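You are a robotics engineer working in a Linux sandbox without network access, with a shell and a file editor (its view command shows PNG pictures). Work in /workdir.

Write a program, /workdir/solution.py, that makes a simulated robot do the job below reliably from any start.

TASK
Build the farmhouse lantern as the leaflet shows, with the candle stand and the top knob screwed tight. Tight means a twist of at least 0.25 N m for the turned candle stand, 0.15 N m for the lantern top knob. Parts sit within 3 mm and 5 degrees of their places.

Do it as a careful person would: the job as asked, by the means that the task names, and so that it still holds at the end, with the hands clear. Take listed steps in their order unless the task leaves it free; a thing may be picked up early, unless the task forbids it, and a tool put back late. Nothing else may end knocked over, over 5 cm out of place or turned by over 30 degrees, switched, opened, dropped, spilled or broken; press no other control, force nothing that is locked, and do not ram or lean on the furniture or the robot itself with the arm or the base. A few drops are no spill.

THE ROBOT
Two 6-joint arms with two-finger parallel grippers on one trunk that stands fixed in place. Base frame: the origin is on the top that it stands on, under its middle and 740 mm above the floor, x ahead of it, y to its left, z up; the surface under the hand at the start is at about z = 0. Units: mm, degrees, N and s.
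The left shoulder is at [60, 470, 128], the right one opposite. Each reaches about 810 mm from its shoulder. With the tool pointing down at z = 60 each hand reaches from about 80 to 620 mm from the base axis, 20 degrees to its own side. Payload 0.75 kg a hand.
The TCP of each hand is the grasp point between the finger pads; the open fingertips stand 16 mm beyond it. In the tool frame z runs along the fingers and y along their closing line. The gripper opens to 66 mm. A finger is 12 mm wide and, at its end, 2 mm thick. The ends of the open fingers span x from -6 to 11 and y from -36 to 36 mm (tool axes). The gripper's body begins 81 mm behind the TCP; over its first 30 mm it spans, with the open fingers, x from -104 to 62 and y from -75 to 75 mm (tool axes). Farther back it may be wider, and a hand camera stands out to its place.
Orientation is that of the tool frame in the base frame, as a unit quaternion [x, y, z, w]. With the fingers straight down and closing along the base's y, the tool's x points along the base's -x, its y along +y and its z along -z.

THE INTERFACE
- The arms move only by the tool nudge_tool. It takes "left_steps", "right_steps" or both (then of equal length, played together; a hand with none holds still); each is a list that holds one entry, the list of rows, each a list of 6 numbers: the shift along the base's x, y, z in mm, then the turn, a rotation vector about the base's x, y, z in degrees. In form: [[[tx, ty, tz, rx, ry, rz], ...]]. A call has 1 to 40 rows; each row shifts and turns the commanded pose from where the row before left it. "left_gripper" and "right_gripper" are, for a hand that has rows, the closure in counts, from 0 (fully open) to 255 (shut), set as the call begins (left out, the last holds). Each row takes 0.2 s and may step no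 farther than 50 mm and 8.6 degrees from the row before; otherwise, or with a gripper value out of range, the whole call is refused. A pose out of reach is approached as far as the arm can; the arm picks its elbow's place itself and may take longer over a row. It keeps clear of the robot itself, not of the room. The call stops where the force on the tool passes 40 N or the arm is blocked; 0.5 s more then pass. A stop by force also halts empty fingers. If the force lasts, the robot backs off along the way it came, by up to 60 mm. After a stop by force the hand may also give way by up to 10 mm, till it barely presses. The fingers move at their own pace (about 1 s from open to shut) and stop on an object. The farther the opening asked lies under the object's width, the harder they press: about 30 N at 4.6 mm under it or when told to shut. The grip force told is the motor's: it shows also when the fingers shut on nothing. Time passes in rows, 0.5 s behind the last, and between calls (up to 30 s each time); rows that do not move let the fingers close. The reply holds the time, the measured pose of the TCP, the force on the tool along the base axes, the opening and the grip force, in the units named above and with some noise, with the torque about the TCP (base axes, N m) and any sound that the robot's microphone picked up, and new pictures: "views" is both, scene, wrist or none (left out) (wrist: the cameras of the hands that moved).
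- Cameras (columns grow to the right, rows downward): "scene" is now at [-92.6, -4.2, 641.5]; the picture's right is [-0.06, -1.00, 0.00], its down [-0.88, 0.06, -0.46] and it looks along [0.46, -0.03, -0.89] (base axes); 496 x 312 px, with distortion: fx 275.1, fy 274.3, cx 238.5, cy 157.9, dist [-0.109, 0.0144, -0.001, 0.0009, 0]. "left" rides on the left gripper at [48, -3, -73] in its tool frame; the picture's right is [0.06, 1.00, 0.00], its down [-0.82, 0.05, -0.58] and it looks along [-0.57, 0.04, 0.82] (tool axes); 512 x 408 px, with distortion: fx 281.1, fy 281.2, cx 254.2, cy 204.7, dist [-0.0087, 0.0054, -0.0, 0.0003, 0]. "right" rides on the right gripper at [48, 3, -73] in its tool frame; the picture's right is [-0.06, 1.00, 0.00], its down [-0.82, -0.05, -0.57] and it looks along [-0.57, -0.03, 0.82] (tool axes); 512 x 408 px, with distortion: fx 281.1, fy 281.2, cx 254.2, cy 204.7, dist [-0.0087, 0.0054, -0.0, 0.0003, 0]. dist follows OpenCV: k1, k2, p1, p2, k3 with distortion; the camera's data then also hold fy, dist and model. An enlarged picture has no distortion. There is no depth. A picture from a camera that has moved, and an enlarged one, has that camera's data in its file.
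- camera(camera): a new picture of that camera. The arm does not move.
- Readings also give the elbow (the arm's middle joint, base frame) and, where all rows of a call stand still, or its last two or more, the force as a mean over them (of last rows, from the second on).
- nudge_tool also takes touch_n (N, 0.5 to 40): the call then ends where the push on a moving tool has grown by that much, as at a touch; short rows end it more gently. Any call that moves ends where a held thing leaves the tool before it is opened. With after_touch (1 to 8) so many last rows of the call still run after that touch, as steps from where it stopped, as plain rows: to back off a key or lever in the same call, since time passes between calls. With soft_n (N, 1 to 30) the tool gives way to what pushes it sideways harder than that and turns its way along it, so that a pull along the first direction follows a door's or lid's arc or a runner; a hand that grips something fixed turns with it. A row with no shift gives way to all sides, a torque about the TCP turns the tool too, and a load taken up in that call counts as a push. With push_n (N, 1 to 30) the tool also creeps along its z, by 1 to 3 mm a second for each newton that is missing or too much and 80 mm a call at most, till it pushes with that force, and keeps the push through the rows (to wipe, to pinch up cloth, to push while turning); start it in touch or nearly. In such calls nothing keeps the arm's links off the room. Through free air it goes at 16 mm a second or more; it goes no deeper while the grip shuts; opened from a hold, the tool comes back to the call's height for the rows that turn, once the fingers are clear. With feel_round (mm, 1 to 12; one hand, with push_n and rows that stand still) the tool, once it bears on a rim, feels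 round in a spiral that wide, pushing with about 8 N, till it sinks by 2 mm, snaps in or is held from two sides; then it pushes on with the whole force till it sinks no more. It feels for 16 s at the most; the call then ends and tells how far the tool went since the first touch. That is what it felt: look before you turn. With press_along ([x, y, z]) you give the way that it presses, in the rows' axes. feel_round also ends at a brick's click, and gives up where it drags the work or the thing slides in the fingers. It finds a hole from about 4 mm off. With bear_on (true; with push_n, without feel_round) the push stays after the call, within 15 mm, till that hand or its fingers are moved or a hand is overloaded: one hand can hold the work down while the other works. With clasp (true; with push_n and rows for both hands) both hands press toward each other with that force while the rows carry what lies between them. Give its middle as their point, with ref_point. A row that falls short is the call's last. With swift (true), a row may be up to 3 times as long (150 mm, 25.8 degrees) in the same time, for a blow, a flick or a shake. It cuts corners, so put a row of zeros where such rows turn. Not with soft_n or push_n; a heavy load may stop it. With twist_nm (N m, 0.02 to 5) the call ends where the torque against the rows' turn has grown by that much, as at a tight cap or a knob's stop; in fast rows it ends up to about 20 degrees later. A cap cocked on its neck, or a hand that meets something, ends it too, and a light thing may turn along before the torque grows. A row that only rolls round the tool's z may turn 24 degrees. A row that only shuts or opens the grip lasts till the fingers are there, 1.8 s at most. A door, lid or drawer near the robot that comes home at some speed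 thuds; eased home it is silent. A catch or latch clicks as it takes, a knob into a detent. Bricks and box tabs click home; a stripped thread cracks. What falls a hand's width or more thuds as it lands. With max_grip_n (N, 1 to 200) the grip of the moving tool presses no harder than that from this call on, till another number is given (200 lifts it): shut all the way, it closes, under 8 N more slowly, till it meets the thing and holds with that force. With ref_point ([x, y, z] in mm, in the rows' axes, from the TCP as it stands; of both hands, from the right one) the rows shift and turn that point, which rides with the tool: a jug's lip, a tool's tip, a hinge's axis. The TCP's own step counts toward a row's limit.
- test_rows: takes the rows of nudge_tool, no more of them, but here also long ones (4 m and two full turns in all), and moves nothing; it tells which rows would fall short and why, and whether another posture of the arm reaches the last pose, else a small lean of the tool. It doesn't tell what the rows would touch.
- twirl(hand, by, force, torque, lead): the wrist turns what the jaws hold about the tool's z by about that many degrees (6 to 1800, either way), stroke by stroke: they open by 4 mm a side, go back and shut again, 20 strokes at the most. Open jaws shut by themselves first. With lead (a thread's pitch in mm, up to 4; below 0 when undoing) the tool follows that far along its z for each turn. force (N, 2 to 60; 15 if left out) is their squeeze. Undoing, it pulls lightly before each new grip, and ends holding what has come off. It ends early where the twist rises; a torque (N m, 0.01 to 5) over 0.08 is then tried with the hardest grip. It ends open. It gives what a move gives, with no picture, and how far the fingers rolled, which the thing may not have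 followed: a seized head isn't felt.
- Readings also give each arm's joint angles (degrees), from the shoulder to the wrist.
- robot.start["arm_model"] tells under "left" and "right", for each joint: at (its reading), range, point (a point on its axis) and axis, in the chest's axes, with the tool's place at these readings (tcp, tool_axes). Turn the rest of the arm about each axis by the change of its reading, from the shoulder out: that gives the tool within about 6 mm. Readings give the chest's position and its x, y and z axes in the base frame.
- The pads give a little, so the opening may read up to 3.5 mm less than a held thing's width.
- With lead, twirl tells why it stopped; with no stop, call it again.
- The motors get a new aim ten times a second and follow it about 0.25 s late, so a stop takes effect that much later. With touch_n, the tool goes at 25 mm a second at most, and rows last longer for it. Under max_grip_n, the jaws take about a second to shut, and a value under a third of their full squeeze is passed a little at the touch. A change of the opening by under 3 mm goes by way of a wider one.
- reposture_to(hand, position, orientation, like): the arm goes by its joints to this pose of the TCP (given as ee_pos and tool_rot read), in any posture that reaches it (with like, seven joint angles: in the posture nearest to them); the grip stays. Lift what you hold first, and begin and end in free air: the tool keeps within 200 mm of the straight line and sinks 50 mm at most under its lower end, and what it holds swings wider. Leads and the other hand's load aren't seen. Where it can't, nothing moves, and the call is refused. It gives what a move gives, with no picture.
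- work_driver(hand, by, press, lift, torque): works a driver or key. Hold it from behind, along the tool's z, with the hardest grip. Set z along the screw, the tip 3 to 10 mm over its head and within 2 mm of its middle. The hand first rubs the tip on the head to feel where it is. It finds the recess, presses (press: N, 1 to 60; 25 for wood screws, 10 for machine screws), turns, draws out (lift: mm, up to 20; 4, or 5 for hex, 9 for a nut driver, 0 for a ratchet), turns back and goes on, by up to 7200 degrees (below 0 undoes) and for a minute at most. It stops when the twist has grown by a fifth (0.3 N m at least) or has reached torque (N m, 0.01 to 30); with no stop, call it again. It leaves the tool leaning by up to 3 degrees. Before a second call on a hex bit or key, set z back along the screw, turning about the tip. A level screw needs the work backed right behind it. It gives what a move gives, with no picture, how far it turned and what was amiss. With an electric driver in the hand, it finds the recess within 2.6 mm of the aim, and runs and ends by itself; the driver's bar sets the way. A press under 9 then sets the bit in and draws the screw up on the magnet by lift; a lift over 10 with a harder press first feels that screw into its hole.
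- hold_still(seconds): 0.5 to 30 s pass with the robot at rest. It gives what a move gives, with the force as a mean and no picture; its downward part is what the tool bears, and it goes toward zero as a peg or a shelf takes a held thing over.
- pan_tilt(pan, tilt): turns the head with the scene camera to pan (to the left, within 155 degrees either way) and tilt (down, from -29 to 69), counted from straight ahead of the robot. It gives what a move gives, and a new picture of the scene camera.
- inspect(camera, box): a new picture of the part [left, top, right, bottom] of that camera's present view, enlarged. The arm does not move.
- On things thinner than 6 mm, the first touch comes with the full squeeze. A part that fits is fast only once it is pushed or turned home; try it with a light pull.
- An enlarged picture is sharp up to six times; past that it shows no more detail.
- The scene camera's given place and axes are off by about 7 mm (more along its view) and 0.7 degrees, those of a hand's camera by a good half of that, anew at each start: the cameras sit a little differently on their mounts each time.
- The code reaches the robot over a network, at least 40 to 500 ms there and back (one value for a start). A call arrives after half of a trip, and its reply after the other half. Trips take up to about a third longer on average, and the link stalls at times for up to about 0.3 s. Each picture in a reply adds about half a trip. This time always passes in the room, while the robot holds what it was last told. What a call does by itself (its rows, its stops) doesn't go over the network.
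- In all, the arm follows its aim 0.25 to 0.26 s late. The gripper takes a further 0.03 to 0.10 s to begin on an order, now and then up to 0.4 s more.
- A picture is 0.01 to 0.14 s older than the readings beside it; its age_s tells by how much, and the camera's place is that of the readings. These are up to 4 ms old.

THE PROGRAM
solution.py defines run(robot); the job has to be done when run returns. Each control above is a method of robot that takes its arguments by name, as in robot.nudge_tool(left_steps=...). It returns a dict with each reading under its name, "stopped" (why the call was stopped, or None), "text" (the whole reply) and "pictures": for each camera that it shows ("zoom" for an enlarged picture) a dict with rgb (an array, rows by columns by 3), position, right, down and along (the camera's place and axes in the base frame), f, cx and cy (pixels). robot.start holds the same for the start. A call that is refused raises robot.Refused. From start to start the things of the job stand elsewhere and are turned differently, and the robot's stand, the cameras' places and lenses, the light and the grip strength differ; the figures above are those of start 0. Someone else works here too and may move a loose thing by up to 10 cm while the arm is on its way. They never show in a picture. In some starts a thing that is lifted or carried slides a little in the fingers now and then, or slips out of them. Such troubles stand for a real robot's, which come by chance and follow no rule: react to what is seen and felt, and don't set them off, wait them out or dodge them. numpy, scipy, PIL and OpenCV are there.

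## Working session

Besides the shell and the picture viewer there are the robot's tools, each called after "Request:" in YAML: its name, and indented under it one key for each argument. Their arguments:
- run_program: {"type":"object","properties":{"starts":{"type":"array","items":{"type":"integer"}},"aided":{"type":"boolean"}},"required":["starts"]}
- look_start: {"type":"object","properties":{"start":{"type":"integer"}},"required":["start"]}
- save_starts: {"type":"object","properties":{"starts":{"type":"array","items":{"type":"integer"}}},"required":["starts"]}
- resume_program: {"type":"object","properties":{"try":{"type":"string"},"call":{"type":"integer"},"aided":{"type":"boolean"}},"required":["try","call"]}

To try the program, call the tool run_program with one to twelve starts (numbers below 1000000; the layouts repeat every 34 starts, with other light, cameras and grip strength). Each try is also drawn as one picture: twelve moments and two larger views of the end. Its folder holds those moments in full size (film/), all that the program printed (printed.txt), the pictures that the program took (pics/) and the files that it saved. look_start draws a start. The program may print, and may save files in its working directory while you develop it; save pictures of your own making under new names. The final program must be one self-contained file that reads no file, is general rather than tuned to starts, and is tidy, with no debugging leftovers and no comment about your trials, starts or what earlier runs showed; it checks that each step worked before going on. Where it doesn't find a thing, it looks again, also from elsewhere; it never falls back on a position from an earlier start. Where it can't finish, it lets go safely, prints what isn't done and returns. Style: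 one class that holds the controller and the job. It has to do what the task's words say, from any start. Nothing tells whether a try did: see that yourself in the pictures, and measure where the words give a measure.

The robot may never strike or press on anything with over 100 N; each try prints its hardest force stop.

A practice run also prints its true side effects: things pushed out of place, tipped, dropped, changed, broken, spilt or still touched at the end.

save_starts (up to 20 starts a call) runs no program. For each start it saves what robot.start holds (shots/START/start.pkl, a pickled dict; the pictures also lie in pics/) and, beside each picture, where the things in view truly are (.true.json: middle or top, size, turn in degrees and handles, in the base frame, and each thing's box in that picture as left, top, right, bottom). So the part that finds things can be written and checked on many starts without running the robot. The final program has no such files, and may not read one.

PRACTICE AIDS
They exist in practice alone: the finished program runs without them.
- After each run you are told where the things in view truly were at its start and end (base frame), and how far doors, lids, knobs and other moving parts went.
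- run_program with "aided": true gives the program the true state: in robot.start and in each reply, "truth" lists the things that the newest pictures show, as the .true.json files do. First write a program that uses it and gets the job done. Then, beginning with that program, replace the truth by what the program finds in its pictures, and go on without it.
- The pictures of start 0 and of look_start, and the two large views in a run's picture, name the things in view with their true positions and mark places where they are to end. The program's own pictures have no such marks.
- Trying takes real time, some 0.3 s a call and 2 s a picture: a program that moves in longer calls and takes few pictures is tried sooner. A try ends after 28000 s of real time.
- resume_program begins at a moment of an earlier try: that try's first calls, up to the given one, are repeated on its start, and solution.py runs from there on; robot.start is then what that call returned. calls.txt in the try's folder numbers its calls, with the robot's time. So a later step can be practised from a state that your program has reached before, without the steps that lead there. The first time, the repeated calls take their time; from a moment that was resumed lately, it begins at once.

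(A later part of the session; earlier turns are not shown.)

```bash
cd /workdir; sed -n 14,138p runs/032_start24/trace.txt | cut -c1-210 | tail -n +48; ls runs/032_start24/film runs/032_start24/st | head -80 | tr '\n' ' '
```

```text
  72   198s settle right [238.6 -14.6  33.4] 3 ->  [2 calls 0.0s] [ 1.6 -2.1 -1.8 -0.   0.2 -0.2]
  74   201s grip right 13 ->  [1 calls 0.0s] (13.6, 0.0)
  75   203s set_down right ([280. -30.   0.]) ->  [6 calls 0.3s] 
  75   203s work_on dish ->  [17 calls 10.1s] 
  76   203s look_at_floor -> 0.16 [1 calls 0.1s] [377.2 112. ] 85.1 s:flo 0.93/292
  76   203s best_carry dish (dish) -> (0.52,left,[-25.3  36.8  21. ],dish) [0 calls 1.4s] 
  77   212s travel right [-20.3 -36.4 102.5   3.6 104.5 -19.1] ->  [1 calls 0.0s] [-19.7 -36.4  99.8   3.8 105.7 -18.4]
  79   222s travel left [-67.8  32.8  68.    0.8  80.   80.9] 21 ->  [3 calls 0.1s] [-67.5  33.7  68.    0.2  80.3  81.2]
  80   222s sight_part left dish 20 -> . [1 calls 0.3s] moved [ 0.2  0.4  0.2 -0.   0.1  0. ] l:dis 0.87/271 like 0.33
  81   224s settle left [255.    7.2  45.3] 2.50 ->  [1 calls 0.0s] [-1.3  0.7 -0.4  0.  -0.  -0.3]
  82   224s sight_part left dish 4 (.) -> . [1 calls 0.3s] moved [ 0.3 -0.3  0.3  0.   0.2  0. ] l:dis 0.83/259 like 0.31
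  83   226s settle left [255.3   6.8  21.7] 1.50 ->  [1 calls 0.0s] [-1.2  0.6  1.   0.  -0.  -0.1]
  84   228s grip left 0 ->  [1 calls 0.0s] (3.0, 32.9)
  84   228s pick left dish [-25.3  36.8  21. ] ->  [8 calls 1.2s] 
  87   231s sight_load left -> False [2 calls 2.2s] moved [ 1.8 -1.   1.6 -0.8  0.8 -0. ] l:dis 0.91/165 w 3.0
  88   239s travel left [-54.6  25.2  80.3   1.3  74.5   8.8] ->  [1 calls 0.1s] [-55.4  25.7  79.1   3.   76.4   7.5]
  90   239s sight_load left -> False [2 calls 2.5s] moved [ 0.2  0.  -0.6  0.2 -0.2 -0. ] l:dis 0.83/166 s:dis 0.90/51 w 3.0
  91   239s look_at_floor -> 0.19 [1 calls 0.1s] [377.1 112.2] 85.1 s:flo 0.92/353
  94   239s observe left dish (3,0.40,3,2,5,0.01) ->  [3 calls 1.1s] agree 0.84 clar 0.28 bias [-0.1 -1.   0.9 -0.  -0.1  0. ] body [ 0.5  0.6 -1.5  0.3 -1.6 -0. ]
             l:flo 0.89/136 l:flo 0.87/141 s:flo 0.94/169 l:dis 0.85/167 l:dis 0.84/167 s:dis 0.82/50
             
  96   248s settle left [337.4  92.3  70.6] 2.00 [ 0.8 44.1 22.8] ->  [2 calls 0.1s] [-0.3  0.5  0.4  0.   0.  -0.1]
  99   248s observe left dish (3,0.40,3,2,5,0.01) ->  [3 calls 1.1s] agree 0.84 clar 0.24 bias [ 0.  -0.6  0.1 -0.2  0.2  0.1] body [-0.   0.   0.1 -0.1 -0.1 -0. ]
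             l:flo 0.81/103 l:flo 0.92/118 s:flo 0.92/213 l:dis 0.84/167 l:dis 0.84/166 s:dis 0.82/56
             
 102   254s settle left [337.5  92.1  68.5] 1.00 [ 0.8 44.  22.8] ->  [3 calls 0.0s] [ 0.3 -0.1  0.6  0.  -0.2  0.1]
 105   258s sight_load left arr -> False [2 calls 1.2s] moved [-0.  -0.1  0.1  0.1  0.2  0. ] l:dis 0.85/151 s:dis 0.88/48 w 3.0
 105   258s lower left dish 2 0.06 -> 1.44 [3 calls 1.2s] xy [0.4 0.2] F [ 0.6 -0.4 -1.2] 
 108   262s sight_load left arr -> False [2 calls 0.9s] moved [-0.1 -0.2  0.   0.2 -0.   0. ] l:dis 0.81/146 s:dis 0.90/50 w 3.0
 108   262s lower left dish -5.00 0.15 -> 0.33 [3 calls 0.9s] xy [-0.7 -0.8] F [-3.3  2.2  4.8] 
 109   264s grip left 13 ->  [1 calls 0.0s] (13.1, 0.0)
 113   266s observe left dish (1,1,2,2,2,1) ->  [3 calls 0.8s] agree 0.77 clar 0.25 bias [-0.  -0.8 -0.1 -0.  -0.1  0.1] body [-0.7 -0.4  0.  -0.1  0.   0. ]
             l:flo 0.87/102 l:flo 0.87/149 s:flo 0.93/254 l:dis 0.79/233 l:dis 0.73/233 s:dis 0.80/132
             
 113   266s shows left dish -> True [3 calls 0.8s] 
 113   266s seated dish dish 2.30 -> True [0 calls 0.0s] [-0.7 -0.4  0.2] lean 0.1
 113   266s put left dish ->  [29 calls 10.4s] 
 113   266s work_on dish ->  [38 calls 14.0s] 
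 113   266s ==== CHECKPOINT dish real 386s cpu 59s
 114   266s look_at_floor -> 0.33 [1 calls 0.1s] [377.  112.2] 85.1 s:flo 0.90/353
 114   266s best_carry stand (stand) -> (0.44,right,[-1.  -3.6 56.9],stand) [0 calls 0.5s] 
 115   274s travel left [ 20.3 -36.4 102.5  -3.6 104.5  19.1] ->  [1 calls 0.1s] [ 19.6 -36.2 100.4  -3.7 105.3  18.6]
 117   282s travel right [ 20.1   8.7 110.7  49.3  49.7 -87. ] 66 ->  [3 calls 0.1s] [ 19.8   9.6 111.   49.6  50.  -87.4]
 118   282s sight_part right stand 20 -> . [1 calls 0.3s] moved [ 0.8 -0.1  0.6  0.1  0.  -0. ] r:sta 0.94/361 like 0.45
 119   285s settle right [ 435.4 -176.4   79.8] 2.50 ->  [1 calls 0.0s] [-1.  -0.2 -0.9 -0.2  0.2 -0. ]
 120   285s sight_part right stand 4 (.) -> . [1 calls 0.4s] moved [-0.   0.1 -0.2  0.   0.  -0.6] r:sta 0.96/360 like 0.32
 121   287s settle right [ 438.6 -161.2   61.3] 1.50 ->  [1 calls 0.0s] [-1.  -0.2  0.5 -0.  -0.2 -0. ]
 122   289s grip right 0 ->  [1 calls 0.0s] (56.8, 32.5)
 122   289s pick right stand [-1.  -3.6 56.9] ->  [8 calls 1.2s] 
 125   292s sight_load right -> False [2 calls 4.5s] moved [-0.1  0.1 -0.4  0.3  0.  -0. ] r:sta 0.81/340 s:sta 0.71/214 w 56.8
 126   301s travel right [60.3 36.9 61.6  0.6 44.6  0.6] ->  [1 calls 0.2s] [60.4 37.6 60.8 -0.8 45.3  0.8]
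 128   301s sight_load right -> False [2 calls 4.0s] moved [ 0.   0.  -0.1 -0.  -0.1 -0. ] r:sta 0.73/338 s:sta 0.87/30 w 56.8
 129   301s look_at_floor -> 0.03 [1 calls 0.1s] [377.  112.2] 85.0 s:flo 0.88/392
 132   301s observe right stand (3,0.40,3,2,5,0.01) ->  [3 calls 1.6s] agree 0.90 clar 0.31 bias [-0.7  0.2  0.5 -0.3 -0.3 -0.1] body [-0.1 -0.   0.  -0.  -0.   0. ]
             r:flo 0.99/78 r:flo 0.97/103 s:flo 0.68/176 r:dis 0.93/44 r:dis 0.91/44 s:dis 0.74/229 r:sta 0.93/338 r:sta 0.86/338 s:sta 0.83/30
             
 133   310s settle right [375.5 107.8 110.4] 2.00 [34.1  0.3 47. ] ->  [1 calls 0.1s] [-1.2 -0.1 -0.5  0.1  0.1 -0. ]
 136   310s observe right stand (3,0.40,3,2,5,0.01) ->  [3 calls 1.3s] agree 0.76 clar 0.25 bias [-0.4 -0.6  0.3 -0.2 -0.2 -0. ] body [-0.6  0.   0.5 -0.  -0.3  0. ]
             r:flo 0.90/62 r:flo 0.92/101 s:flo 0.85/172 r:dis 0.89/92 r:dis 0.87/92 s:dis 0.73/154 r:sta 0.80/338 r:sta 0.72/337 s:sta 0.81/32
             
 137   314s settle right [376.  107.9 107.9] 1.50 [34.   0.2 46.3] ->  [1 calls 0.0s] [-0.3 -0.7  1.8 -0.  -0.1  0.1]
 139   317s settle right [376.  107.9 105.4] 2.00 [34.   0.2 46.3] ->  [1 calls 0.0s] [ 0.4  0.6  1.2  0.3  0.1 -0.1]
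 142   317s observe right stand (3,0.40,3,2,5,0.01) ->  [3 calls 1.7s] agree 0.78 clar 0.26 bias [-0.3 -0.5  0.5 -0.1 -0.4 -0. ] body [ 0.  0. -0.  0.  0.  0.]
             r:flo 0.92/60 r:flo 0.92/99 s:flo 0.85/177 r:dis 0.88/93 r:dis 0.88/93 s:dis 0.72/155 r:sta 0.81/338 r:sta 0.75/337 s:sta 0.70/33
             
 146   327s settle right [376.  107.5 103.4] 1.00 [34.   0.3 46.4] ->  [4 calls 0.0s] [-0.5 -0.1  0.5 -0.1  0.1  0.1]
 149   330s sight_load right arr -> False [2 calls 1.6s] moved [ 0.6  0.  -0.6 -0.   0.3  0. ] r:sta 0.85/340 s:sta 0.79/38 w 56.8
 149   330s lower right stand 2.50 0.06 -> 6.50 [3 calls 1.6s] xy [-1.2  0.2] F [-6.4 -8.9  2.1] 
 152   334s sight_load right arr -> False [2 calls 1.5s] moved [ 0.4  0.   0.1 -0.1  0.5 -0. ] r:sta 0.84/338 s:sta 0.60/40 w 56.8
 152   334s lower right stand 0.50 0.15 -> 6.68 [3 calls 1.6s] xy [-1.   1.4] F [-3.8 -5.   2.6] 
 153   337s grip right 66 ->  [1 calls 0.0s] (65.9, 0.0)
 157   339s observe right stand (1,1,2,2,2,1) ->  [3 calls 1.2s] agree 0.90 clar 0.32 bias [-0.5 -1.2  0.6 -0.3 -0.3 -0.1] body [-0.1  0.8  0.9 -0.2  0.2 -0. ]
             r:flo 1.00/47 r:flo 0.98/102 s:flo 0.93/190 r:dis 0.80/127 r:dis 0.72/124 s:dis 0.49/117 r:sta 0.93/364 r:sta 0.86/364 s:sta 0.88/153
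             
 157   339s shows right stand -> True [3 calls 1.2s] 
 157   339s seated stand stand 2.30 -> True [0 calls 0.0s] [-0.7 -0.3  6.4] lean 0.2
 157   339s put right stand ->  [35 calls 18.1s] 
 157   339s work_on stand ->  [44 calls 20.2s] 
runs/032_start24/film: 00_0s.png 01_80s.png 02_133s.png 03_224s.png 04_357s.png 05_502s.png 06_779s.png 07_1034s.png 08_1286s.png 09_1607s.png 10_1886s.png 11_2277s.png  runs/032_start24/st: 0061.pkl 0063.pkl 0067.pkl 0079.pkl 0081.pkl 0085.pkl 0088.pkl 0091.pkl 0096.pkl 0103.pkl 0106.pkl 0110.pkl 0117.pkl 0119.pkl 0123.pkl 0126.pkl 0129.pkl 0133.pkl 0139.pkl 0147.pkl 0150.pkl 0154.pkl 0160.pkl 0170.pkl 0181.pkl 0192.pkl 0203.pkl 0213.pkl 0221.pkl 0227.pkl 0229.pkl 0231.pkl 0249.pkl 0258.pkl 0260.pkl 0279.pkl 0289.pkl 0302.pkl 0313.pkl 0320.pkl 0322.pkl 0336.pkl 0345.pkl 0347.pkl 0364.pkl 0376.pkl 0387.pkl 0400.pkl 0407.pkl 0409.pkl 0426.pkl 0438.pkl 0446.pkl 0459.pkl 0470.pkl 0472.pkl 0491.pkl 0502.pkl 0517.pkl 0524.pkl 0526.pkl 0540.pkl 0549.pkl 0563.pkl 0580.pkl 
```

```bash
cd /workdir; sed -n 272,420p src/e_job.py
```

```text
    def gaps(self, arm, joints, opening, carrying=False, **room):
        """The narrowest gap between the arm and anything else at each posture."""
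        return self.all_gaps(arm, joints, opening, carrying, **room).min(axis=1)

    def costs(self, arm, stages, opening, least=1.0, **room):
        """How good each of a stack of manoeuvres is; stages holds a stack of poses for each of their stages."""
        joints = arm.joints_for(np.array(stages))
        costs = arm.strain(joints).max(axis=0)
        costs[np.abs(np.diff(joints, axis=0)).max(axis=(0, -1), initial=0) > 70] = np.inf
        for pose in self.setbacks:
            near = np.linalg.norm(stages[0][..., :3, 3] - pose[:3, 3], axis=-1) < 120
            costs += 3 * near * np.exp(5 * ((stages[0][..., :3, :3] * pose[:3, :3]).sum(axis=(-2, -1)) - 3))
        gaps = np.full(costs.shape, float(SIGHT))
        for stage in joints:
            left = np.flatnonzero(np.isfinite(costs) & (gaps > least))
            for part in np.array_split(left, len(left) // 200 + 1):
                if len(part):
                    gaps.flat[part] = np.minimum(gaps.flat[part], self.gaps(arm, stage.reshape(-1, 6)[part], opening, **room))
        return np.where(gaps > least, costs + (np.maximum(12 - gaps, 0) / 5) ** 2, np.inf)

    def route(self, arm, goal, opening):
        """Corners of a free way from the present posture to the goal, by way of other postures where needed."""
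        ends = np.array([arm.aim, goal])
        end_gaps, end_places = self.all_gaps(arm, ends, opening, True), arm.pose_at(ends)[:, :3, 3]

        def free(start, end, caution):
            joints = np.linspace(start, end, int(np.abs(end - start).max() / 2) + 2)
            away = np.linalg.norm(arm.pose_at(joints)[:, None, :3, 3] - end_places, axis=2)
            needed = (np.minimum(end_gaps, 15 * caution) - 2 + 0.2 * caution * away[..., None]).min(axis=1)
            needed = np.minimum(needed, 15 + 10 * caution)
            return all((self.all_gaps(arm, joints[part], opening, True) >= needed[part]).all()
                       for part in (slice(first, None, 4) for first in (1, 3, 0, 2) if first < len(joints)))

        if end_gaps[1].min() < -4:
            raise Mishap(f"something is in the way of the {arm.name} arm")
        if free(*ends, 1.0):
            return ends
        exits = arm.joints_for(np.concatenate([shifted(backed(arm.pose_at(ends), back), rise * UP)
                                               for back in (0, 30, 70, 130) for rise in (0, 40, 100, 200) if back + rise]))
        exits = np.vstack([exits[arm.strain(exits) < 12], arm.home])
        exits = exits[self.gaps(arm, exits, opening, True) > end_gaps.min()]
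        for spread, caution in ((0.5, 1.0), (1.0, 0.6), (1.5, 0.3)):
            between = ends[0] + self.random.random((120, 1)) * (ends[1] - ends[0]) - [0, 15 * spread, 0, 0, 0, 0]
            between += self.random.normal(size=(120, 6)) * [20, 20, 20, 20, 20, 15] * spread
            between = between[arm.strain(between) < 6]
            nodes = np.vstack([ends, exits, between[self.gaps(arm, between, opening, True) > 17 + 10 * caution]])
            lengths = np.linalg.norm((nodes[:, None] - nodes) * [1.5, 1.5, 1.2, 0.6, 0.6, 0.4], axis=2) + 10
            tested = np.zeros(lengths.shape, bool)
            for _ in range(250):
                previous, way = dijkstra(lengths, indices=1, return_predecessors=True)[1], [0]
                while way[-1] != 1 and previous[way[-1]] >= 0:
                    way.append(previous[way[-1]])
                for a, b in zip(way, way[1:]):
                    if not tested[a, b] and not free(nodes[a], nodes[b], caution):
                        lengths[a, b] = lengths[b, a] = 0
                        break
                    tested[a, b] = tested[b, a] = True
                else:
                    if way[-1] == 1:
                        return nodes[way]
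                    break
        raise Mishap(f"no free way for the {arm.name} arm")

    def travel(self, arm, goal, opening=None):
        """Takes an arm to a posture, clear of everything. First the other arm makes room, and the fingers are set."""
        other = self.arms[arm is self.left]
        if goal is not arm.home and other.away:
            self.travel(other, other.home)
        if opening and abs(opening - arm.opening) > 1.5:
            if min(self.gaps(arm, arm.joints[None], width)[0] for width in np.linspace(arm.opening, opening, 4)) < 6:
                self.travel(arm, arm.home)
            self.drive({arm: [arm.aim] * int(abs(opening - arm.opening) / 14 + 1)}, opening)
        for _ in range(3):
            if self.drive({arm: arm.paced(self.route(arm, goal, opening or arm.opening), 0.8 if arm.load else 1.0)}):
                raise Mishap(f"the {arm.name} arm met something on its way")
            if np.abs(arm.joints - goal).max() < 15:
                return
        raise Mishap(f"the {arm.name} arm does not get there")

    # ------------------------------------------------------------ looking

    def picture(self, camera, points, margin=12.0):
        """An enlarged view of those of the points that the camera can see."""
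        wide = {arm.camera: arm.lens for arm in self.arms}.get(camera, self.scene_lens)
        size, local = np.array(wide["rgb"].shape[1::-1]), apply(inverse(camera.pose), points)
        depth = np.maximum(local[:, 2:], 20)
        slopes = np.clip(local[:, :2] / depth, -1.1, 1.1)
        squared = (slopes ** 2).sum(axis=1, keepdims=True)
        pixels = slopes * (1 + wide["dist"][0] * squared + wide["dist"][1] * squared ** 2) * wide["f"] + [wide["cx"], wide["cy"]]
        spare = margin * wide["f"] / depth
        low, high = np.clip((pixels - spare).min(axis=0), 0, size), np.clip((pixels + spare).max(axis=0), 0, size)
        half = size / 2 * max(((high - low) / size).max(), 1 / 6)
        middle = np.clip((low + high) / 2, half, size - half)
        reply = self.call("inspect", camera=camera.name, box=np.r_[middle - half, middle + half].round(1).tolist())
        return View(reply["pictures"]["zoom"], camera)

    def picture_of(self, camera, bodies, margin=12.0):
        return self.picture(camera, np.vstack([apply(body.pose, body.shape.corners) for body in bodies]), margin)

    def fit(self, pairs, free, **options):
        return fit(pairs, free, self.screens, **options)

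    def fit_anew(self, pairs, free, **options):
        return fit_anew(pairs, free, self.screens, **options)

    def tiles(self):
        boxes = [[left, top, left + 145, top + 91] for top in (30, 105, 180) for left in (0, 117, 234, 351)]
        return [self.call("inspect", camera="scene", box=tile)["pictures"]["zoom"] for tile in boxes]

    def ground(self, place):
        """The height of what a thing at this place stands on."""
        if np.linalg.norm((place - self.floor.place)[:2]) < 95:
            return FLOOR_TOP
        inside = [(np.abs(apply(inverse(tray.pose), place)[:2]) < [150, 130]).all() for tray in self.trays]
        return TRAY_BED if any(inside) else 0.0

    def likeness(self, outline):
        """How well a fitted outline and the colour within it match the body, from 0 to about 0.4."""
        view, body = outline.view, outline.body
        score = outline.strength * min(1.0, len(outline.points) / 30)
        if body.name in TINTS and view.camera.name in self.casts:
            *tint, leeway = TINTS[body.name]
            off = np.linalg.norm((view.tint(body) - self.casts[view.camera.name] - tint) * [1, 1, 0.3])
            score *= 1.2 / (1 + (off / leeway / (1 if view.camera.name == "scene" else 2)) ** 4)
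            score *= min(1.0, view.contrast(body) / 0.5)
        return score

    def crowded(self, body, others):
        """Whether the body would stand where one of the others is."""
        points = apply(body.pose, body.shape.middle + (body.shape.cloud - body.shape.middle) * 0.5)
        points = np.vstack([points, points * [1, 1, 0] + (self.ground(body.middle) + 7) * UP])
        return any(other.shape.distance(apply(inverse(other.pose), points)).min() < -1 for other in others)

    def room_at(self, places, without):
        """How far each of the places on the table is from everything else."""
        points = np.vstack([apply(body.pose, body.shape.cloud) for body in self.bodies if body not in without])
        return KDTree(points[:, :2]).query(places[:, :2])[0]

    def find(self, name, view, poses, area, spacing, rough=None, widths=(2.5, 1.2, 0.6)):
        """The likeness and the likeliest place of a thing that lies in the area, in one of the poses.

        It may be close up to a tray's rim, and one that was lost may have fallen on low things."""
        low = [self.floor] + [other for other in self.loose if other.name == "rib"] if name in self.lost else []
        best, others = (0.0, None), [other for other in self.bodies if other not in low + self.trays]
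        for pose in spot(rough or view, SHAPES[name], poses, area, spacing, 20 if name in ("knob", "bead") else 6):
            body = Node(name, pose, SHAPES[name])
            body.pivot, sight = body.shape.middle, view.camera.place - body.middle
            if not rough:
```

```bash
cd /workdir; cat src/f_steps.py
```

```text
    # ------------------------------------------------------------ picking up

    def pick_plan(self, arm, body):
        """The cost of each grasp on the body, and the opening to come with.

        Where there is no more room, it is a narrow one, and the fingers may graze what lies beside the body."""
        hands = body.pose @ grasps(body.name, on_edge(body))[0]
        for opening, least in ((opening_for(body, 9), 1), (opening_for(body, 3.5), -2.5)):
            costs = self.costs(arm, [hands, backed(hands, 30), backed(hands, STANDOFF)], opening, least,
                               close=[body] + self.built, ground=self.ground(body.middle))
            if np.isfinite(costs).any():
                break
        return costs + arm.strain(arm.joints_for(shifted(hands, 30 * UP))) / 2, opening

    def pick_costs(self, arm, body):
        costs, opening = self.pick_plan(arm, body)
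        return costs + 2 * (opening < opening_for(body, 9))

    def put_costs(self, arm, body, seat, hands, pivots=()):
        """The cost of each grasp at a seat; also with the part pivoted between the pads by the given angles.

        The crown should not be hidden from the scene camera. Once it is held, it may be let go a little high."""
        hands = shifted(seat @ hands, LEEWAY * (body is arm.load) * UP)
        stages = [hands @ frame(PAD, rot_y(angle)) @ frame(-PAD) for angle in pivots]
        stages += [hands, backed(hands, 40), shifted(hands, (PARTS[body.name].clear + 12) * UP)]
        costs = self.costs(arm, stages, opening_for(body, 5), close=self.built, without=[body], ground=0)
        if len(self.ribs) == 4:
            sight = seat[:3, 3] + np.outer(range(10, 150, 15), unit(self.scene.place - seat[:3, 3]))
            gaps = hand_shape(PARTS[body.name].width).distance(apply(inverse(hands), sight).reshape(-1, 3))
            costs += np.clip(1 - gaps.reshape(costs.shape + (-1,)).min(axis=-1) / 4, 0, 1.5)
        return costs

    def best_carry(self, body, seats):
        """The cheapest way to take a body to one of the seats: cost, arm, grasp and seat."""
        best = (np.inf, None, None, None)
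        hands, drawbacks = grasps(body.name)
        for arm in self.arms:
            picks = self.pick_costs(arm, body)
            kinds = np.flatnonzero(np.isfinite(picks).any(axis=0))
            for seat in seats if len(kinds) else ():
                puts = self.put_costs(arm, body, seat.pose, hands[:, kinds], (-5, 5) if body.name == "rib" else ())
                costs = (picks.min(axis=0) + drawbacks)[kinds] + 1.5 * puts.min(axis=0)
                kind = kinds[costs.argmin()]
                if costs.min() < best[0]:
                    best = (costs.min(), arm, hands[picks[:, kind].argmin(), kind], seat)
        return best

    def sight_part(self, arm, body, reach, earlier=()):
        """Measures a part from the hand that is about to take it, with any earlier views of it. Returns the view."""
        view, before = self.picture_of(arm.camera, [body], reach + 4), body.pose
        body.pivot = body.shape.middle
        outlines = self.fit_anew([(view, body)], {body: [reach, reach, 2.5, 0.5, 0.5, 4]}, reach=reach, tries=4)
        if outlines[0].support < (0.42 if on_edge(body) else 0.55) or outlines[0].strength < 0.04:
            body.pose = before
            if body in self.loose:
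                self.doubt(body)
            raise Mishap(f"the {body.name} is not where it was")
        view.camera = Node(arm.name, arm.camera.pose)
        if earlier:
            self.fit([(each, body) for each in (view, *earlier)], {body: [2, 2, 2, 0.5, 0.5, 2]}, widths=(1, 0.6, 0.35))
        return view

    def sight_load(self, arm, slips=SLIPS):
        """Looks how the part sits in the fingers, and tells whether it has slipped. Only a clearly better match counts."""
        body, held, scene, fits = arm.load, arm.load.local, Node("scene", self.scene.pose), []
        views = [self.picture_of(arm.camera, [body], 10), self.picture_of(scene, [body], 25)]
        slipped = promising(views, body, [body.nudged(slip) for slip in slips], self.screens, 2, 4)
        for pose, spread, favour in [(held, STEADY, 1.2)] + [(pose, IN_HAND, 1) for pose in (held, *slipped)]:
            body.local, scene.local = pose, self.scene.pose
            outlines = self.fit_anew([(view, body) for view in views], {body: spread, scene: LOCAL_SPREAD}, reach=3, tries=2)
            fits.append((favour * match(outlines), body.local))
        body.local = max(fits, key=lambda item: item[0])[1]
        return np.linalg.norm(body.drift(held) / [9, 9, 9, 15, 15, 15]) > 1

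    def clasp(self, arm, body, grasp):
        self.settle(arm, body.pose @ grasp, 1.5)
        self.grip(arm, 0)
        if not -6 < arm.opening - opening_for(body, 0) < 3:
            raise Mishap(f"the fingers did not get hold of the {body.name}")

    def hold(self, arm, body, grasp):
        """Notes a part as the hand's load. The pads have centred it and turned it flat to themselves."""
        body.attach(arm.hand)
        along = unit(grasp[2, :3] * [1, 0, 1])
        body.pivot, body.axes = apply(grasp, PAD), np.c_[np.cross([0, 1, 0], along), [0, 1, 0], along]
        drift, body.local = body.drift(inverse(grasp)), inverse(grasp)
        body.nudge(drift * [1, 0, 1, 0, 1, 0])
        self.forget(body)
        self.loose.append(body)
        arm.load = body

    def pick(self, arm, body, grasp):
        """Takes hold of a loose part, if the grasp still suits it when it is seen from close by."""
        arm.bias, reckoned = np.zeros(6), body.middle
        self.travel(arm, arm.joints_for(backed(body.pose @ grasp, STANDOFF)), self.pick_plan(arm, body)[1])
        view = self.sight_part(arm, body, 20)
        hands = shifted(body.pose @ grasp, np.outer([0, 1], reckoned - body.middle) * [1, 1, 0])
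        room = {"close": self.bodies, "without": [body], "ground": self.ground(body.middle) - 3}
        if self.gaps(arm, arm.joints_for(hands), arm.opening, **room).max() < -20:
            raise Mishap(f"the {body.name} lies otherwise than it seemed")
        self.settle(arm, backed(body.pose @ grasp, 24), 2.5)
        self.sight_part(arm, body, 4, [view])
        self.clasp(arm, body, grasp)
        arm.source = body.pose
        self.hold(arm, body, grasp)

    def lift(self, arm):
        self.retreat(arm, 70 * UP)
        if self.sight_load(arm):
            raise Mishap(f"the {arm.load.name} has slid in the fingers")

    # ------------------------------------------------------------ putting in place

    def seats(self, name):
        """The places where a part may go next, each riding on what carries it."""
        part = PARTS[name]
        if name != "rib":
            return [Node(name, frame(part.seat * UP), parent=self.part(part.support))]
        seats = [Node(name, pose @ frame([MORTISE_RADIUS, 0, part.seat]), parent=self.floor)
                 for pose in turned(range(0, 360, 90))]
        return [seat for seat in seats if all(np.linalg.norm(seat.place - rib.place) > 30 for rib in self.ribs)]

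    def observe(self, arm, body, spread):
        """Measures the hand and a part against what has been built, with the hand's camera and the scene camera.

        Each look begins with everything as it ought to be, so that no error is carried on. Returns the part's outlines."""
        others = [other for other in self.built if other is not body]
        for other in others[1:]:
            other.local = other.rest
        arm.bias = np.zeros(6)
        arm.hand.pose, high = arm.pose_at(arm.joints), self.part("block")
        near = self.picture_of(arm.camera, [body], 8)
        wide = self.picture_of(arm.camera, [high] if high else [self.floor] + self.ribs, 20 if high else 6)
        scene = Node("scene", self.scene.pose)
        far = self.picture(scene, np.vstack([apply(body.pose, body.shape.corners), body.place - 40 * UP]), 25)
        free = {arm.hand: HAND_SPREAD, scene: LOCAL_SPREAD}
        free.update({other: WOBBLE[other.name] for other in others if other.name in WOBBLE})
        expected = {node: node.local for node in (*free, body)}
        plain = [other for other in others if other.name not in ("dish", "chimney", "ring")]
        self.fit([(view, other) for view in (wide, far) for other in plain], free, widths=(4, 2.5, 1.2))
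        arm.hand.axes = axes_along(body.middle - arm.camera.place)
        self.fit_anew([(near, body), (far, body)], {body: spread, arm.hand: [0.2, 0.2, 2, FIXED, FIXED, FIXED]}, reach=3)
        arm.hand.axes = np.eye(3)
        outlines = self.fit([(view, other) for other in others + [body] for view in (near, wide, far)],
                            {**free, body: spread}, widths=(1.5, 0.8, 0.4), expected=expected)
        arm.bias = step_between(expected[arm.hand], arm.hand.pose)
        return outlines[-3:]

    def holding(self, arm, seat, height, offset=(0, 0)):
        """The hand's pose that has its load that high over a seat."""
        return seat.pose @ frame([*offset, height]) @ inverse(arm.load.local)

    def hover(self, arm, seat, height, within, offset=(0, 0)):
        self.settle(arm, self.holding(arm, seat, height, offset), within, arm.load.local[:3, 3])

    def height_over(self, arm, seat):
        """Looks how high the load is over its seat. A slip along its axis is noted; a lean is left to its guide."""
        before = arm.load.local
        self.sight_load(arm, np.outer([-6, 6], np.eye(6)[2]))
        arm.load.local = before @ frame(apply(inverse(before), arm.load.local[:3, 3]) * UP)
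        return seat.locate(arm.load)[2]

    def lower(self, arm, seat, height, speed, offset):
        """Lowers the load toward that height over its seat, and tells the height that it has reached."""
        self.glide(arm, self.holding(arm, seat, height, offset), speed, pressing=True, touch_n=20)
        return self.height_over(arm, seat)

    def wiggle(self, arm, seat, height, offset):
        """Turns the load to and fro while it is aimed at that height, so that it slides down a chamfer."""
        poses = seat.pose @ frame([*offset, height], rot_z(4 * np.sin(np.arange(1, 17) * np.pi / 4)))
        self.drive({arm: arm.joints_for(poses @ inverse(arm.load.local))}, pressing=True)
        return self.height_over(arm, seat)

    def sink(self, arm, seat, height, enough, speed, offset):
        """Lowers the load, with a wiggle where it stays higher than enough, and tells the height that it has reached."""
        reached = self.lower(arm, seat, height, speed, offset)
        return reached if reached < enough else self.wiggle(arm, seat, height - 2, offset)

    def approach(self, arm, seat):
        """Brings the load over its seat, turned as suits the arm best; anew if it has slipped or the lantern has moved."""
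        body, part = arm.load, PARTS[arm.load.name]
        turns = symmetries(body.name)
        arm.bias = np.zeros(6)
        for _ in range(4):
            costs = self.put_costs(arm, body, seat.pose, turns @ inverse(body.local))
            if not np.isfinite(costs).any():
                break
            seat.local = seat.local @ turns[costs.argmin()]
            goals = arm.joints_for(np.array([self.holding(arm, seat, part.clear + rise) for rise in (30, 21, 12)]))
            self.travel(arm, goals[np.isfinite(arm.strain(goals)).argmax()])
            if not self.sight_load(arm) and self.look_at_floor() < 6:
                self.observe(arm, body, IN_HAND)
                if part.clear > part.entry:
                    self.hover(arm, seat, part.clear + 7, 2.0)
                    self.observe(arm, body, IN_HAND)
                    self.hover(arm, seat, part.clear + 5, 1.5)
                    if self.glide(arm, self.holding(arm, seat, part.entry + 7), 0.15, touch_n=20):
                        raise Mishap(f"something is in the way of the {body.name}")
                return
        raise Mishap(f"the {body.name} cannot be put in place as it is held")

    def push_home(self, arm, seat, offset=(0, 0)):
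        """Takes the load down its guide, and tells the height that it has reached."""
        rest = resting_height(arm.load.name)
        return self.sink(arm, seat, rest - 5, rest + 2, 0.15, offset)

    def caught(self, arm):
        """Pulls lightly at the knob, and tells whether the roof comes along, as it does once the thread has caught."""
        roof, spread, start = self.part("roof"), [0.5, 0.5, 5, 1, 1, FIXED], arm.pose_at(arm.aim)
        before = self.glimpse(roof, spread)[2]
        self.glide(arm, shifted(arm.hand.pose, 7 * UP), 0.3)
        if self.glimpse(roof, spread)[2][2, 3] < before[2, 3] + 3:
            return False
        self.glide(arm, start, 0.06, pressing=True, touch_n=20)
        return True

    def enter(self, arm, seat):
        """Takes the load into its guide and down to where it rests. Where it sticks, it is eased and aimed anew.

        The hand's camera sees distance worst, so later tries aim nearer and farther."""
        body, part = arm.load, PARTS[arm.load.name]
        rest, height = resting_height(body.name), part.entry
        deep_enough = rest + 1.7 if body.name in SCREWS else min(part.entry / 2, 12)
        for attempt, farther in enumerate((0, 0, 1.5, -1.5, 3, -3)):
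            self.hover(arm, seat, height + 5, 2.0)
            if attempt:
                self.look_at_floor()
            self.observe(arm, body, IN_HAND)
            if not np.isfinite(self.put_costs(arm, body, seat.pose, inverse(body.local)[None])[0]):
                raise Mishap(f"the {body.name} has turned too far in the fingers")
            offset = -farther * unit(seat.locate(arm.camera)[:2])
            self.hover(arm, seat, height + 3, 1.0, offset)
            inside = height + 1 - 0.6 * part.probe
            height = self.sink(arm, seat, max(height - part.probe, rest - 5), inside, 0.06, offset)
            if height < inside:
                height = self.push_home(arm, seat, offset)
            if height > deep_enough or body.name == "knob":
                self.observe(arm, body, IN_HAND)
                height = min(seat.locate(body)[2], part.entry)
            if height < deep_enough and np.hypot(*seat.locate(body)[:2]) < (2.3 if body.name == "knob" else 6):
                return
            if body.name == "knob" and self.caught(arm):
                return
            height = part.entry if height < deep_enough else height
            self.glide(arm, self.holding(arm, seat, height + 5, offset), 0.3)
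        raise Mishap(f"the {body.name} does not go in")

    def release(self, arm, body, distance=40):
        arm.load = None
        self.grip(arm, opening_for(body, 5))
        self.retreat(arm, -distance * arm.hand.pose[:3, 2])

    def shows(self, arm, body):
        """Measures a part that is thought to be in the lantern, and tells whether it is there at all."""
        before = body.local
        outlines = self.observe(arm, body, [0.2, 0.2, 2, 1, 1, 1] if body.name == "rib" else [1, 1, 2, 2, 2, 1])
        if clarity(outlines) > (0.07 if body.shape.rough else 0.1):
            return True
        body.local = before
        return False

    def seated(self, body, seat, leeway=2.3):
        return seat.locate(body)[2] < resting_height(body.name) + leeway and lean_of(inverse(seat.pose) @ body.pose) < 4

    def install(self, body, seat, height=0.0):
        """Notes a part as resting on its seat, or as that high over it if that is higher."""
        body.attach(seat.parent)
        body.rest, body.pivot = shifted(seat.local, resting_height(body.name) * UP), 10 * UP
        body.local = shifted(seat.local, max(height, resting_height(body.name)) * UP)
        self.forget(body)
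        self.built.append(body)

    def leave(self, arm, seat):
        """Lets go of the load in its place. Where it stays high, the hand takes it again and works it down."""
        body, grasp = arm.load, inverse(arm.load.local)
        for leeway in (2.3, 3.0, 4.0):
            if not arm.load:
                self.clasp(arm, body, grasp)
                self.hold(arm, body, grasp)
                self.wiggle(arm, seat, resting_height(body.name) - 10, (0, 0))
            self.install(body, seat, seat.locate(body)[2] / 2)
            self.release(arm, body)
            if not self.shows(arm, body):
                break
            if self.seated(body, seat, leeway):
                body.local = body.rest
                return
        self.lose(body)
        raise Mishap(f"the {body.name} does not sit in its place")

    def guided(self, body, seat):
        """Whether the body is in the guide of that seat."""
        *across, height = seat.locate(body)
        return np.hypot(*across) < 4 and -15 < height < PARTS[body.name].entry - 2

    def put(self, arm, seat):
        """Puts the part that the hand has taken hold of in its place. It may be in its guide already."""
        if self.guided(arm.load, seat):
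            turns = seat.pose @ symmetries(arm.load.name)
            seat.pose = turns[(turns[:, :3, 0] @ arm.load.pose[:3, 0]).argmax()]
            self.push_home(arm, seat)
        else:
            self.lift(arm)
            self.approach(arm, seat)
            self.enter(arm, seat)
        self.leave(arm, seat)

    def spots(self, body, count):
        """Free places on the table, well apart and handy for both arms, at which a part may be set down."""
        places = box(range(130, 470, 30), range(-420, 421, 30), [0])
        room = self.room_at(places, [body])
        order = np.argsort(np.linalg.norm(places - [250, 0, 0], axis=1) - 3 * np.minimum(room - body.size, 60))
        chosen = []
        for place in places[order[room[order] > body.size + 10]]:
            if len(chosen) < count and all(np.linalg.norm(place - other) > 100 for other in chosen):
                chosen.append(place)
        poses = rests(body.name)
        return [shifted(poses[len(poses) // 2], place + self.ground(place) * UP) for place in chosen]

    def touch_down(self, arm, poses):
        """Brings the load down on the table, in the first of these poses of it that the hand can give it, and tells which."""
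        body = arm.load
        for rise, pose in itertools.product((0, LEEWAY, 3 * LEEWAY), poses):
            hands = shifted(pose, rise * UP) @ symmetries(body.name) @ inverse(body.local)
            costs = self.costs(arm, [hands, backed(hands, 40), shifted(hands, 30 * UP)], opening_for(body, 5),
                               close=[body], ground=self.ground(apply(pose, body.shape.middle)) - 1.5)
            hand = hands[costs.argmin()]
            above = arm.joints_for(shifted(hand, 30 * UP))
            if np.isfinite(costs).any() and self.gaps(arm, above[None], arm.opening, True)[0] > -2:
                break
        else:
            raise Mishap(f"the {body.name} cannot be set down")
        pose = shifted(hand @ body.local, -rise * UP)
        self.travel(arm, above)
        self.settle(arm, shifted(hand, 12 * UP), 3)
        self.glide(arm, shifted(hand, -2 * UP), 0.2, pressing=True)
        return pose

    def set_down(self, arm, poses):
        body, pose = arm.load, self.touch_down(arm, poses)
        body.attach(None)
        body.pose = pose
        self.release(arm, body)

    def lay_flat(self, rib):
        """Takes a rib that lies on edge by its flanks, leans it on the table nearby, and tips it over with a finger."""
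        hands, drawbacks = grasps(rib.name, True)
        costs, arm = min(((self.pick_costs(arm, rib)[0] + drawbacks, arm) for arm in self.arms), key=lambda item: item[0].min())
        if not np.isfinite(costs).any():
            self.doubt(rib)
            raise Mishap("no hand can take the rib as it lies")
        self.pick(arm, rib, hands[0, costs.argmin()])
        axes, places = rib.pose[:3, :3], rib.middle * [1, 1, 0] + box(range(-60, 61, 30), range(-60, 61, 30), [0])
        leaning = laid(rib.name, np.array([turn(angle * unit(axes[:, 2] * [1, 1, 0])) @ axes for angle in (-58, -48, 48, 58)]))
        poses = [shifted(pose, place + self.ground(place) * UP) for place in places for pose in leaning]
        poses.sort(key=lambda pose: 0.1 * np.linalg.norm(pose[:3, 3] - rib.place) - 30 * abs(pose[2, 1])
                   - min(self.room_at(apply(pose, rib.shape.cloud), [rib]).min(), 35))
        self.lift(arm)
        self.touch_down(arm, poses)
        height = apply(rib.pose, rib.shape.corners)[:, 2].min() - self.ground(rib.middle)
        self.glide(arm, shifted(arm.hand.pose, -(max(height, 0) + 4) * UP), 0.15, pressing=True, touch_n=20)
        arm.load = None
        self.lose(rib)
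        self.grip(arm, arm.opening + 9)
        across = arm.hand.pose[:3, 1]
        self.glide(arm, shifted(arm.pose_at(arm.aim), 2 * UP - 22 * unit(across * [1, 1, 0]) * np.sign(across[2])), 0.2)
        self.retreat(arm, 60 * UP)
        self.recover()

    def best_relay(self, body):
        """The cheapest way to a place on the table from which a part is easier to put in: cost, arm, grasp and place."""
        best, own = (np.inf, None, None, None), body.pose
        for pose in self.spots(body, 7):
            cost, arm, grasp, _ = self.best_carry(body, [Node(body.name, pose)])
            if cost < best[0]:
                body.pose = pose
                cost += self.best_turn(body)[0] if body.name == "rib" else self.best_carry(body, self.seats(body.name))[0]
                body.pose = own
                best = min(best, (cost, arm, grasp, pose), key=lambda item: item[0])
        return best

    # ------------------------------------------------------------ turning

    def swing(self, arm, axis, angle, weight, speed, shift=np.zeros(3), **options):
        """Turns the hand clockwise about an upright axis that rides on it, while it presses down with that force.

        Tells whether it was stopped, and how far it has turned."""
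        shares, start = np.linspace(0, 1, int(angle / 5) + 2), arm.pose_at(arm.aim)
        path = arm.joints_for(shifted(swung(start, apply(start, axis), -angle * shares), shares[:, None] * shift))
        fine = (np.abs(np.diff(path, axis=0, prepend=path[:1])) < 25) & (path > arm.LOW - 4) & (path < arm.HIGH + 4)
        path = path[np.logical_and.accumulate(fine.all(axis=1))]
        if len(path) < 2:
            return None, 0.0
        rows = arm.paced(path, speed)
        stopped = self.drive({arm: np.vstack([rows[:1], arm.bearing(rows, weight)])}, pressing=True, **options)
        return stopped, angle * shares[np.abs(path - arm.joints).sum(axis=1).argmin()]

    def best_stroke(self, body, wanted):
        """The arm and the grasp that can turn a screwed part farthest toward the wanted angle, and how far that is."""
        hands = frame(PARTS[body.name].grip * UP, tool(0, np.arange(0, 81, 10))) @ frame(-PAD * UP)
        hands = turned(range(0, -360, -10))[:, None] @ hands
        poses, opening = body.pose @ hands, opening_for(body, 9)
        strokes = []
        for arm in self.arms:
            starts, costs = (self.costs(arm, [poses, backed(poses, 30)], opening, close=self.built, without=ignored)
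                             for ignored in ([body], self.built))
            joints = arm.joints_for(poses)
            smooth = np.abs(np.roll(joints, -1, axis=0) - joints).max(axis=2) < 22
            for limit, fewest, drawback in ((3.5, 4, 0), (9, 2, 500)):
                for first, kind in np.argwhere(starts < limit):
                    run = np.roll(costs[:, kind], -first)
                    count = np.argmin(np.r_[(run[1:] < limit) & np.roll(smooth[:, kind], -first)[:-1], False])
                    angle = min(10 * count, wanted)
                    worth = angle - 10 * (run[:int(angle / 10) + 1].mean() + starts[first, kind]) - 5 * kind
                    if count >= fewest:
                        strokes.append((worth - drawback, arm, hands[first, kind], angle))
        if not strokes:
            raise Mishap(f"no hand can turn the {body.name}")
        return max(strokes, key=lambda stroke: stroke[0])[1:]

    def take_to_turn(self, body, wanted):
        """Takes hold of a screwed part. Returns the arm, the part's axis in the hand, and how far the hand can turn."""
        arm, grasp, angle = self.best_stroke(body, wanted)
        seated = body.local
        try:
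            self.travel(arm, arm.joints_for(backed(body.pose @ grasp, 30)), opening_for(body, 9))
            self.sight_part(arm, body, 5)
            self.clasp(arm, body, grasp)
            return arm, apply(inverse(arm.hand.pose), body.place) * [1, 0, 1], angle
        finally:
            body.local = seated

    def stroke(self, body, wanted):
        """Turns a screwed part on by one stroke, and pulls it further where it resists.

        Tells how far it turned freely, and whether it then held against the twist."""
        *_, twist, weight = SCREWS[body.name]
        arm, axis, angle = self.take_to_turn(body, wanted)
        before = self.floor.pose
        stopped, angle = self.swing(arm, axis, angle - 12, weight, 1.3 if wanted > 90 else 0.5, twist_nm=twist)
        if stopped:
            self.swing(arm, axis, 20, weight, 0.25)
        self.release(arm, body, 30)
        self.look_at_floor()
        along = -step_between(before, self.floor.pose)[5]
        return max(angle - along, 0), bool(stopped) or along > 15

    def screw(self, body):
        """Screws a part down till it has gone the thread's length and holds against the twist in stroke after stroke."""
        name, thread, seat = body.name, SCREWS[body.name], frame(PARTS[body.name].seat * UP)
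        firm = 0
        while firm < (2 if self.wound[name] > 0.8 * thread.turn else 6):
            angle, held = self.stroke(body, 90 if firm else 372)
            firm = held + firm * (held and angle < 45)
            self.wound[name] += max(angle, 10)
            body.local = body.rest = shifted(seat, thread.height * max(1 - self.wound[name] / thread.turn, 0) * UP)
            if self.wound[name] > 1.6 * thread.turn:
                break
        body.local = body.rest = seat
        if not self.shows(max(self.arms, key=lambda arm: arm.away), body) or body.local[2, 3] > seat[2, 3] + 2.5:
            self.wound[name] = 0.5 * thread.turn
            raise Mishap(f"the {name} is not screwed down")
        body.local = seat
        self.tight.append(body)

    def berth(self):
        """A free place for the lantern, close to where it first stood, that the arms reach well."""
        places = self.site + np.array([radius * level(angle) for radius in (0, 14, 27, 40) for angle in range(0, 360, 20)])
        cramped = np.maximum(118 - self.room_at(places, self.built), 0)
        return places[(np.linalg.norm(places - HANDY, axis=1) + 5 * cramped).argmin()]

    def turn_floor(self, wanted):
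        """Turns the lantern clockwise by its candle stand, which that keeps tight."""
        stand = self.part("stand")
        arm, axis, angle = self.take_to_turn(stand, wanted)
        before, shift = arm.hand.pose, np.clip(self.berth() - self.floor.place, -22, 22) * min(angle / 60, 1)
        self.swing(arm, axis, angle + 7, 1.0, 0.7, shift)
        self.floor.pose = frame(apply(arm.hand.pose, axis) * [1, 1, 0],
                                rot_z(step_between(before, arm.hand.pose)[5]) @ self.floor.pose[:3, :3])
        self.release(arm, stand, 45)
        self.look_at_floor()

    def best_turn(self, rib):
        """The cost of putting a rib in, and how far the lantern should first be turned clockwise for that."""
        own, seats, costs = self.floor.pose, self.seats("rib"), {}
        for angle in range(0, 360, 15):
            if min(costs.values(), default=np.inf) > 2.5 + angle / 90:
                self.floor.pose = swung(own, own[:3, 3], [-angle])[0]
                costs[angle] = self.best_carry(rib, seats)[0] + 2 * (angle > 0) + angle / 90
        self.floor.pose = own
        return min((cost, angle) for angle, cost in costs.items())
```

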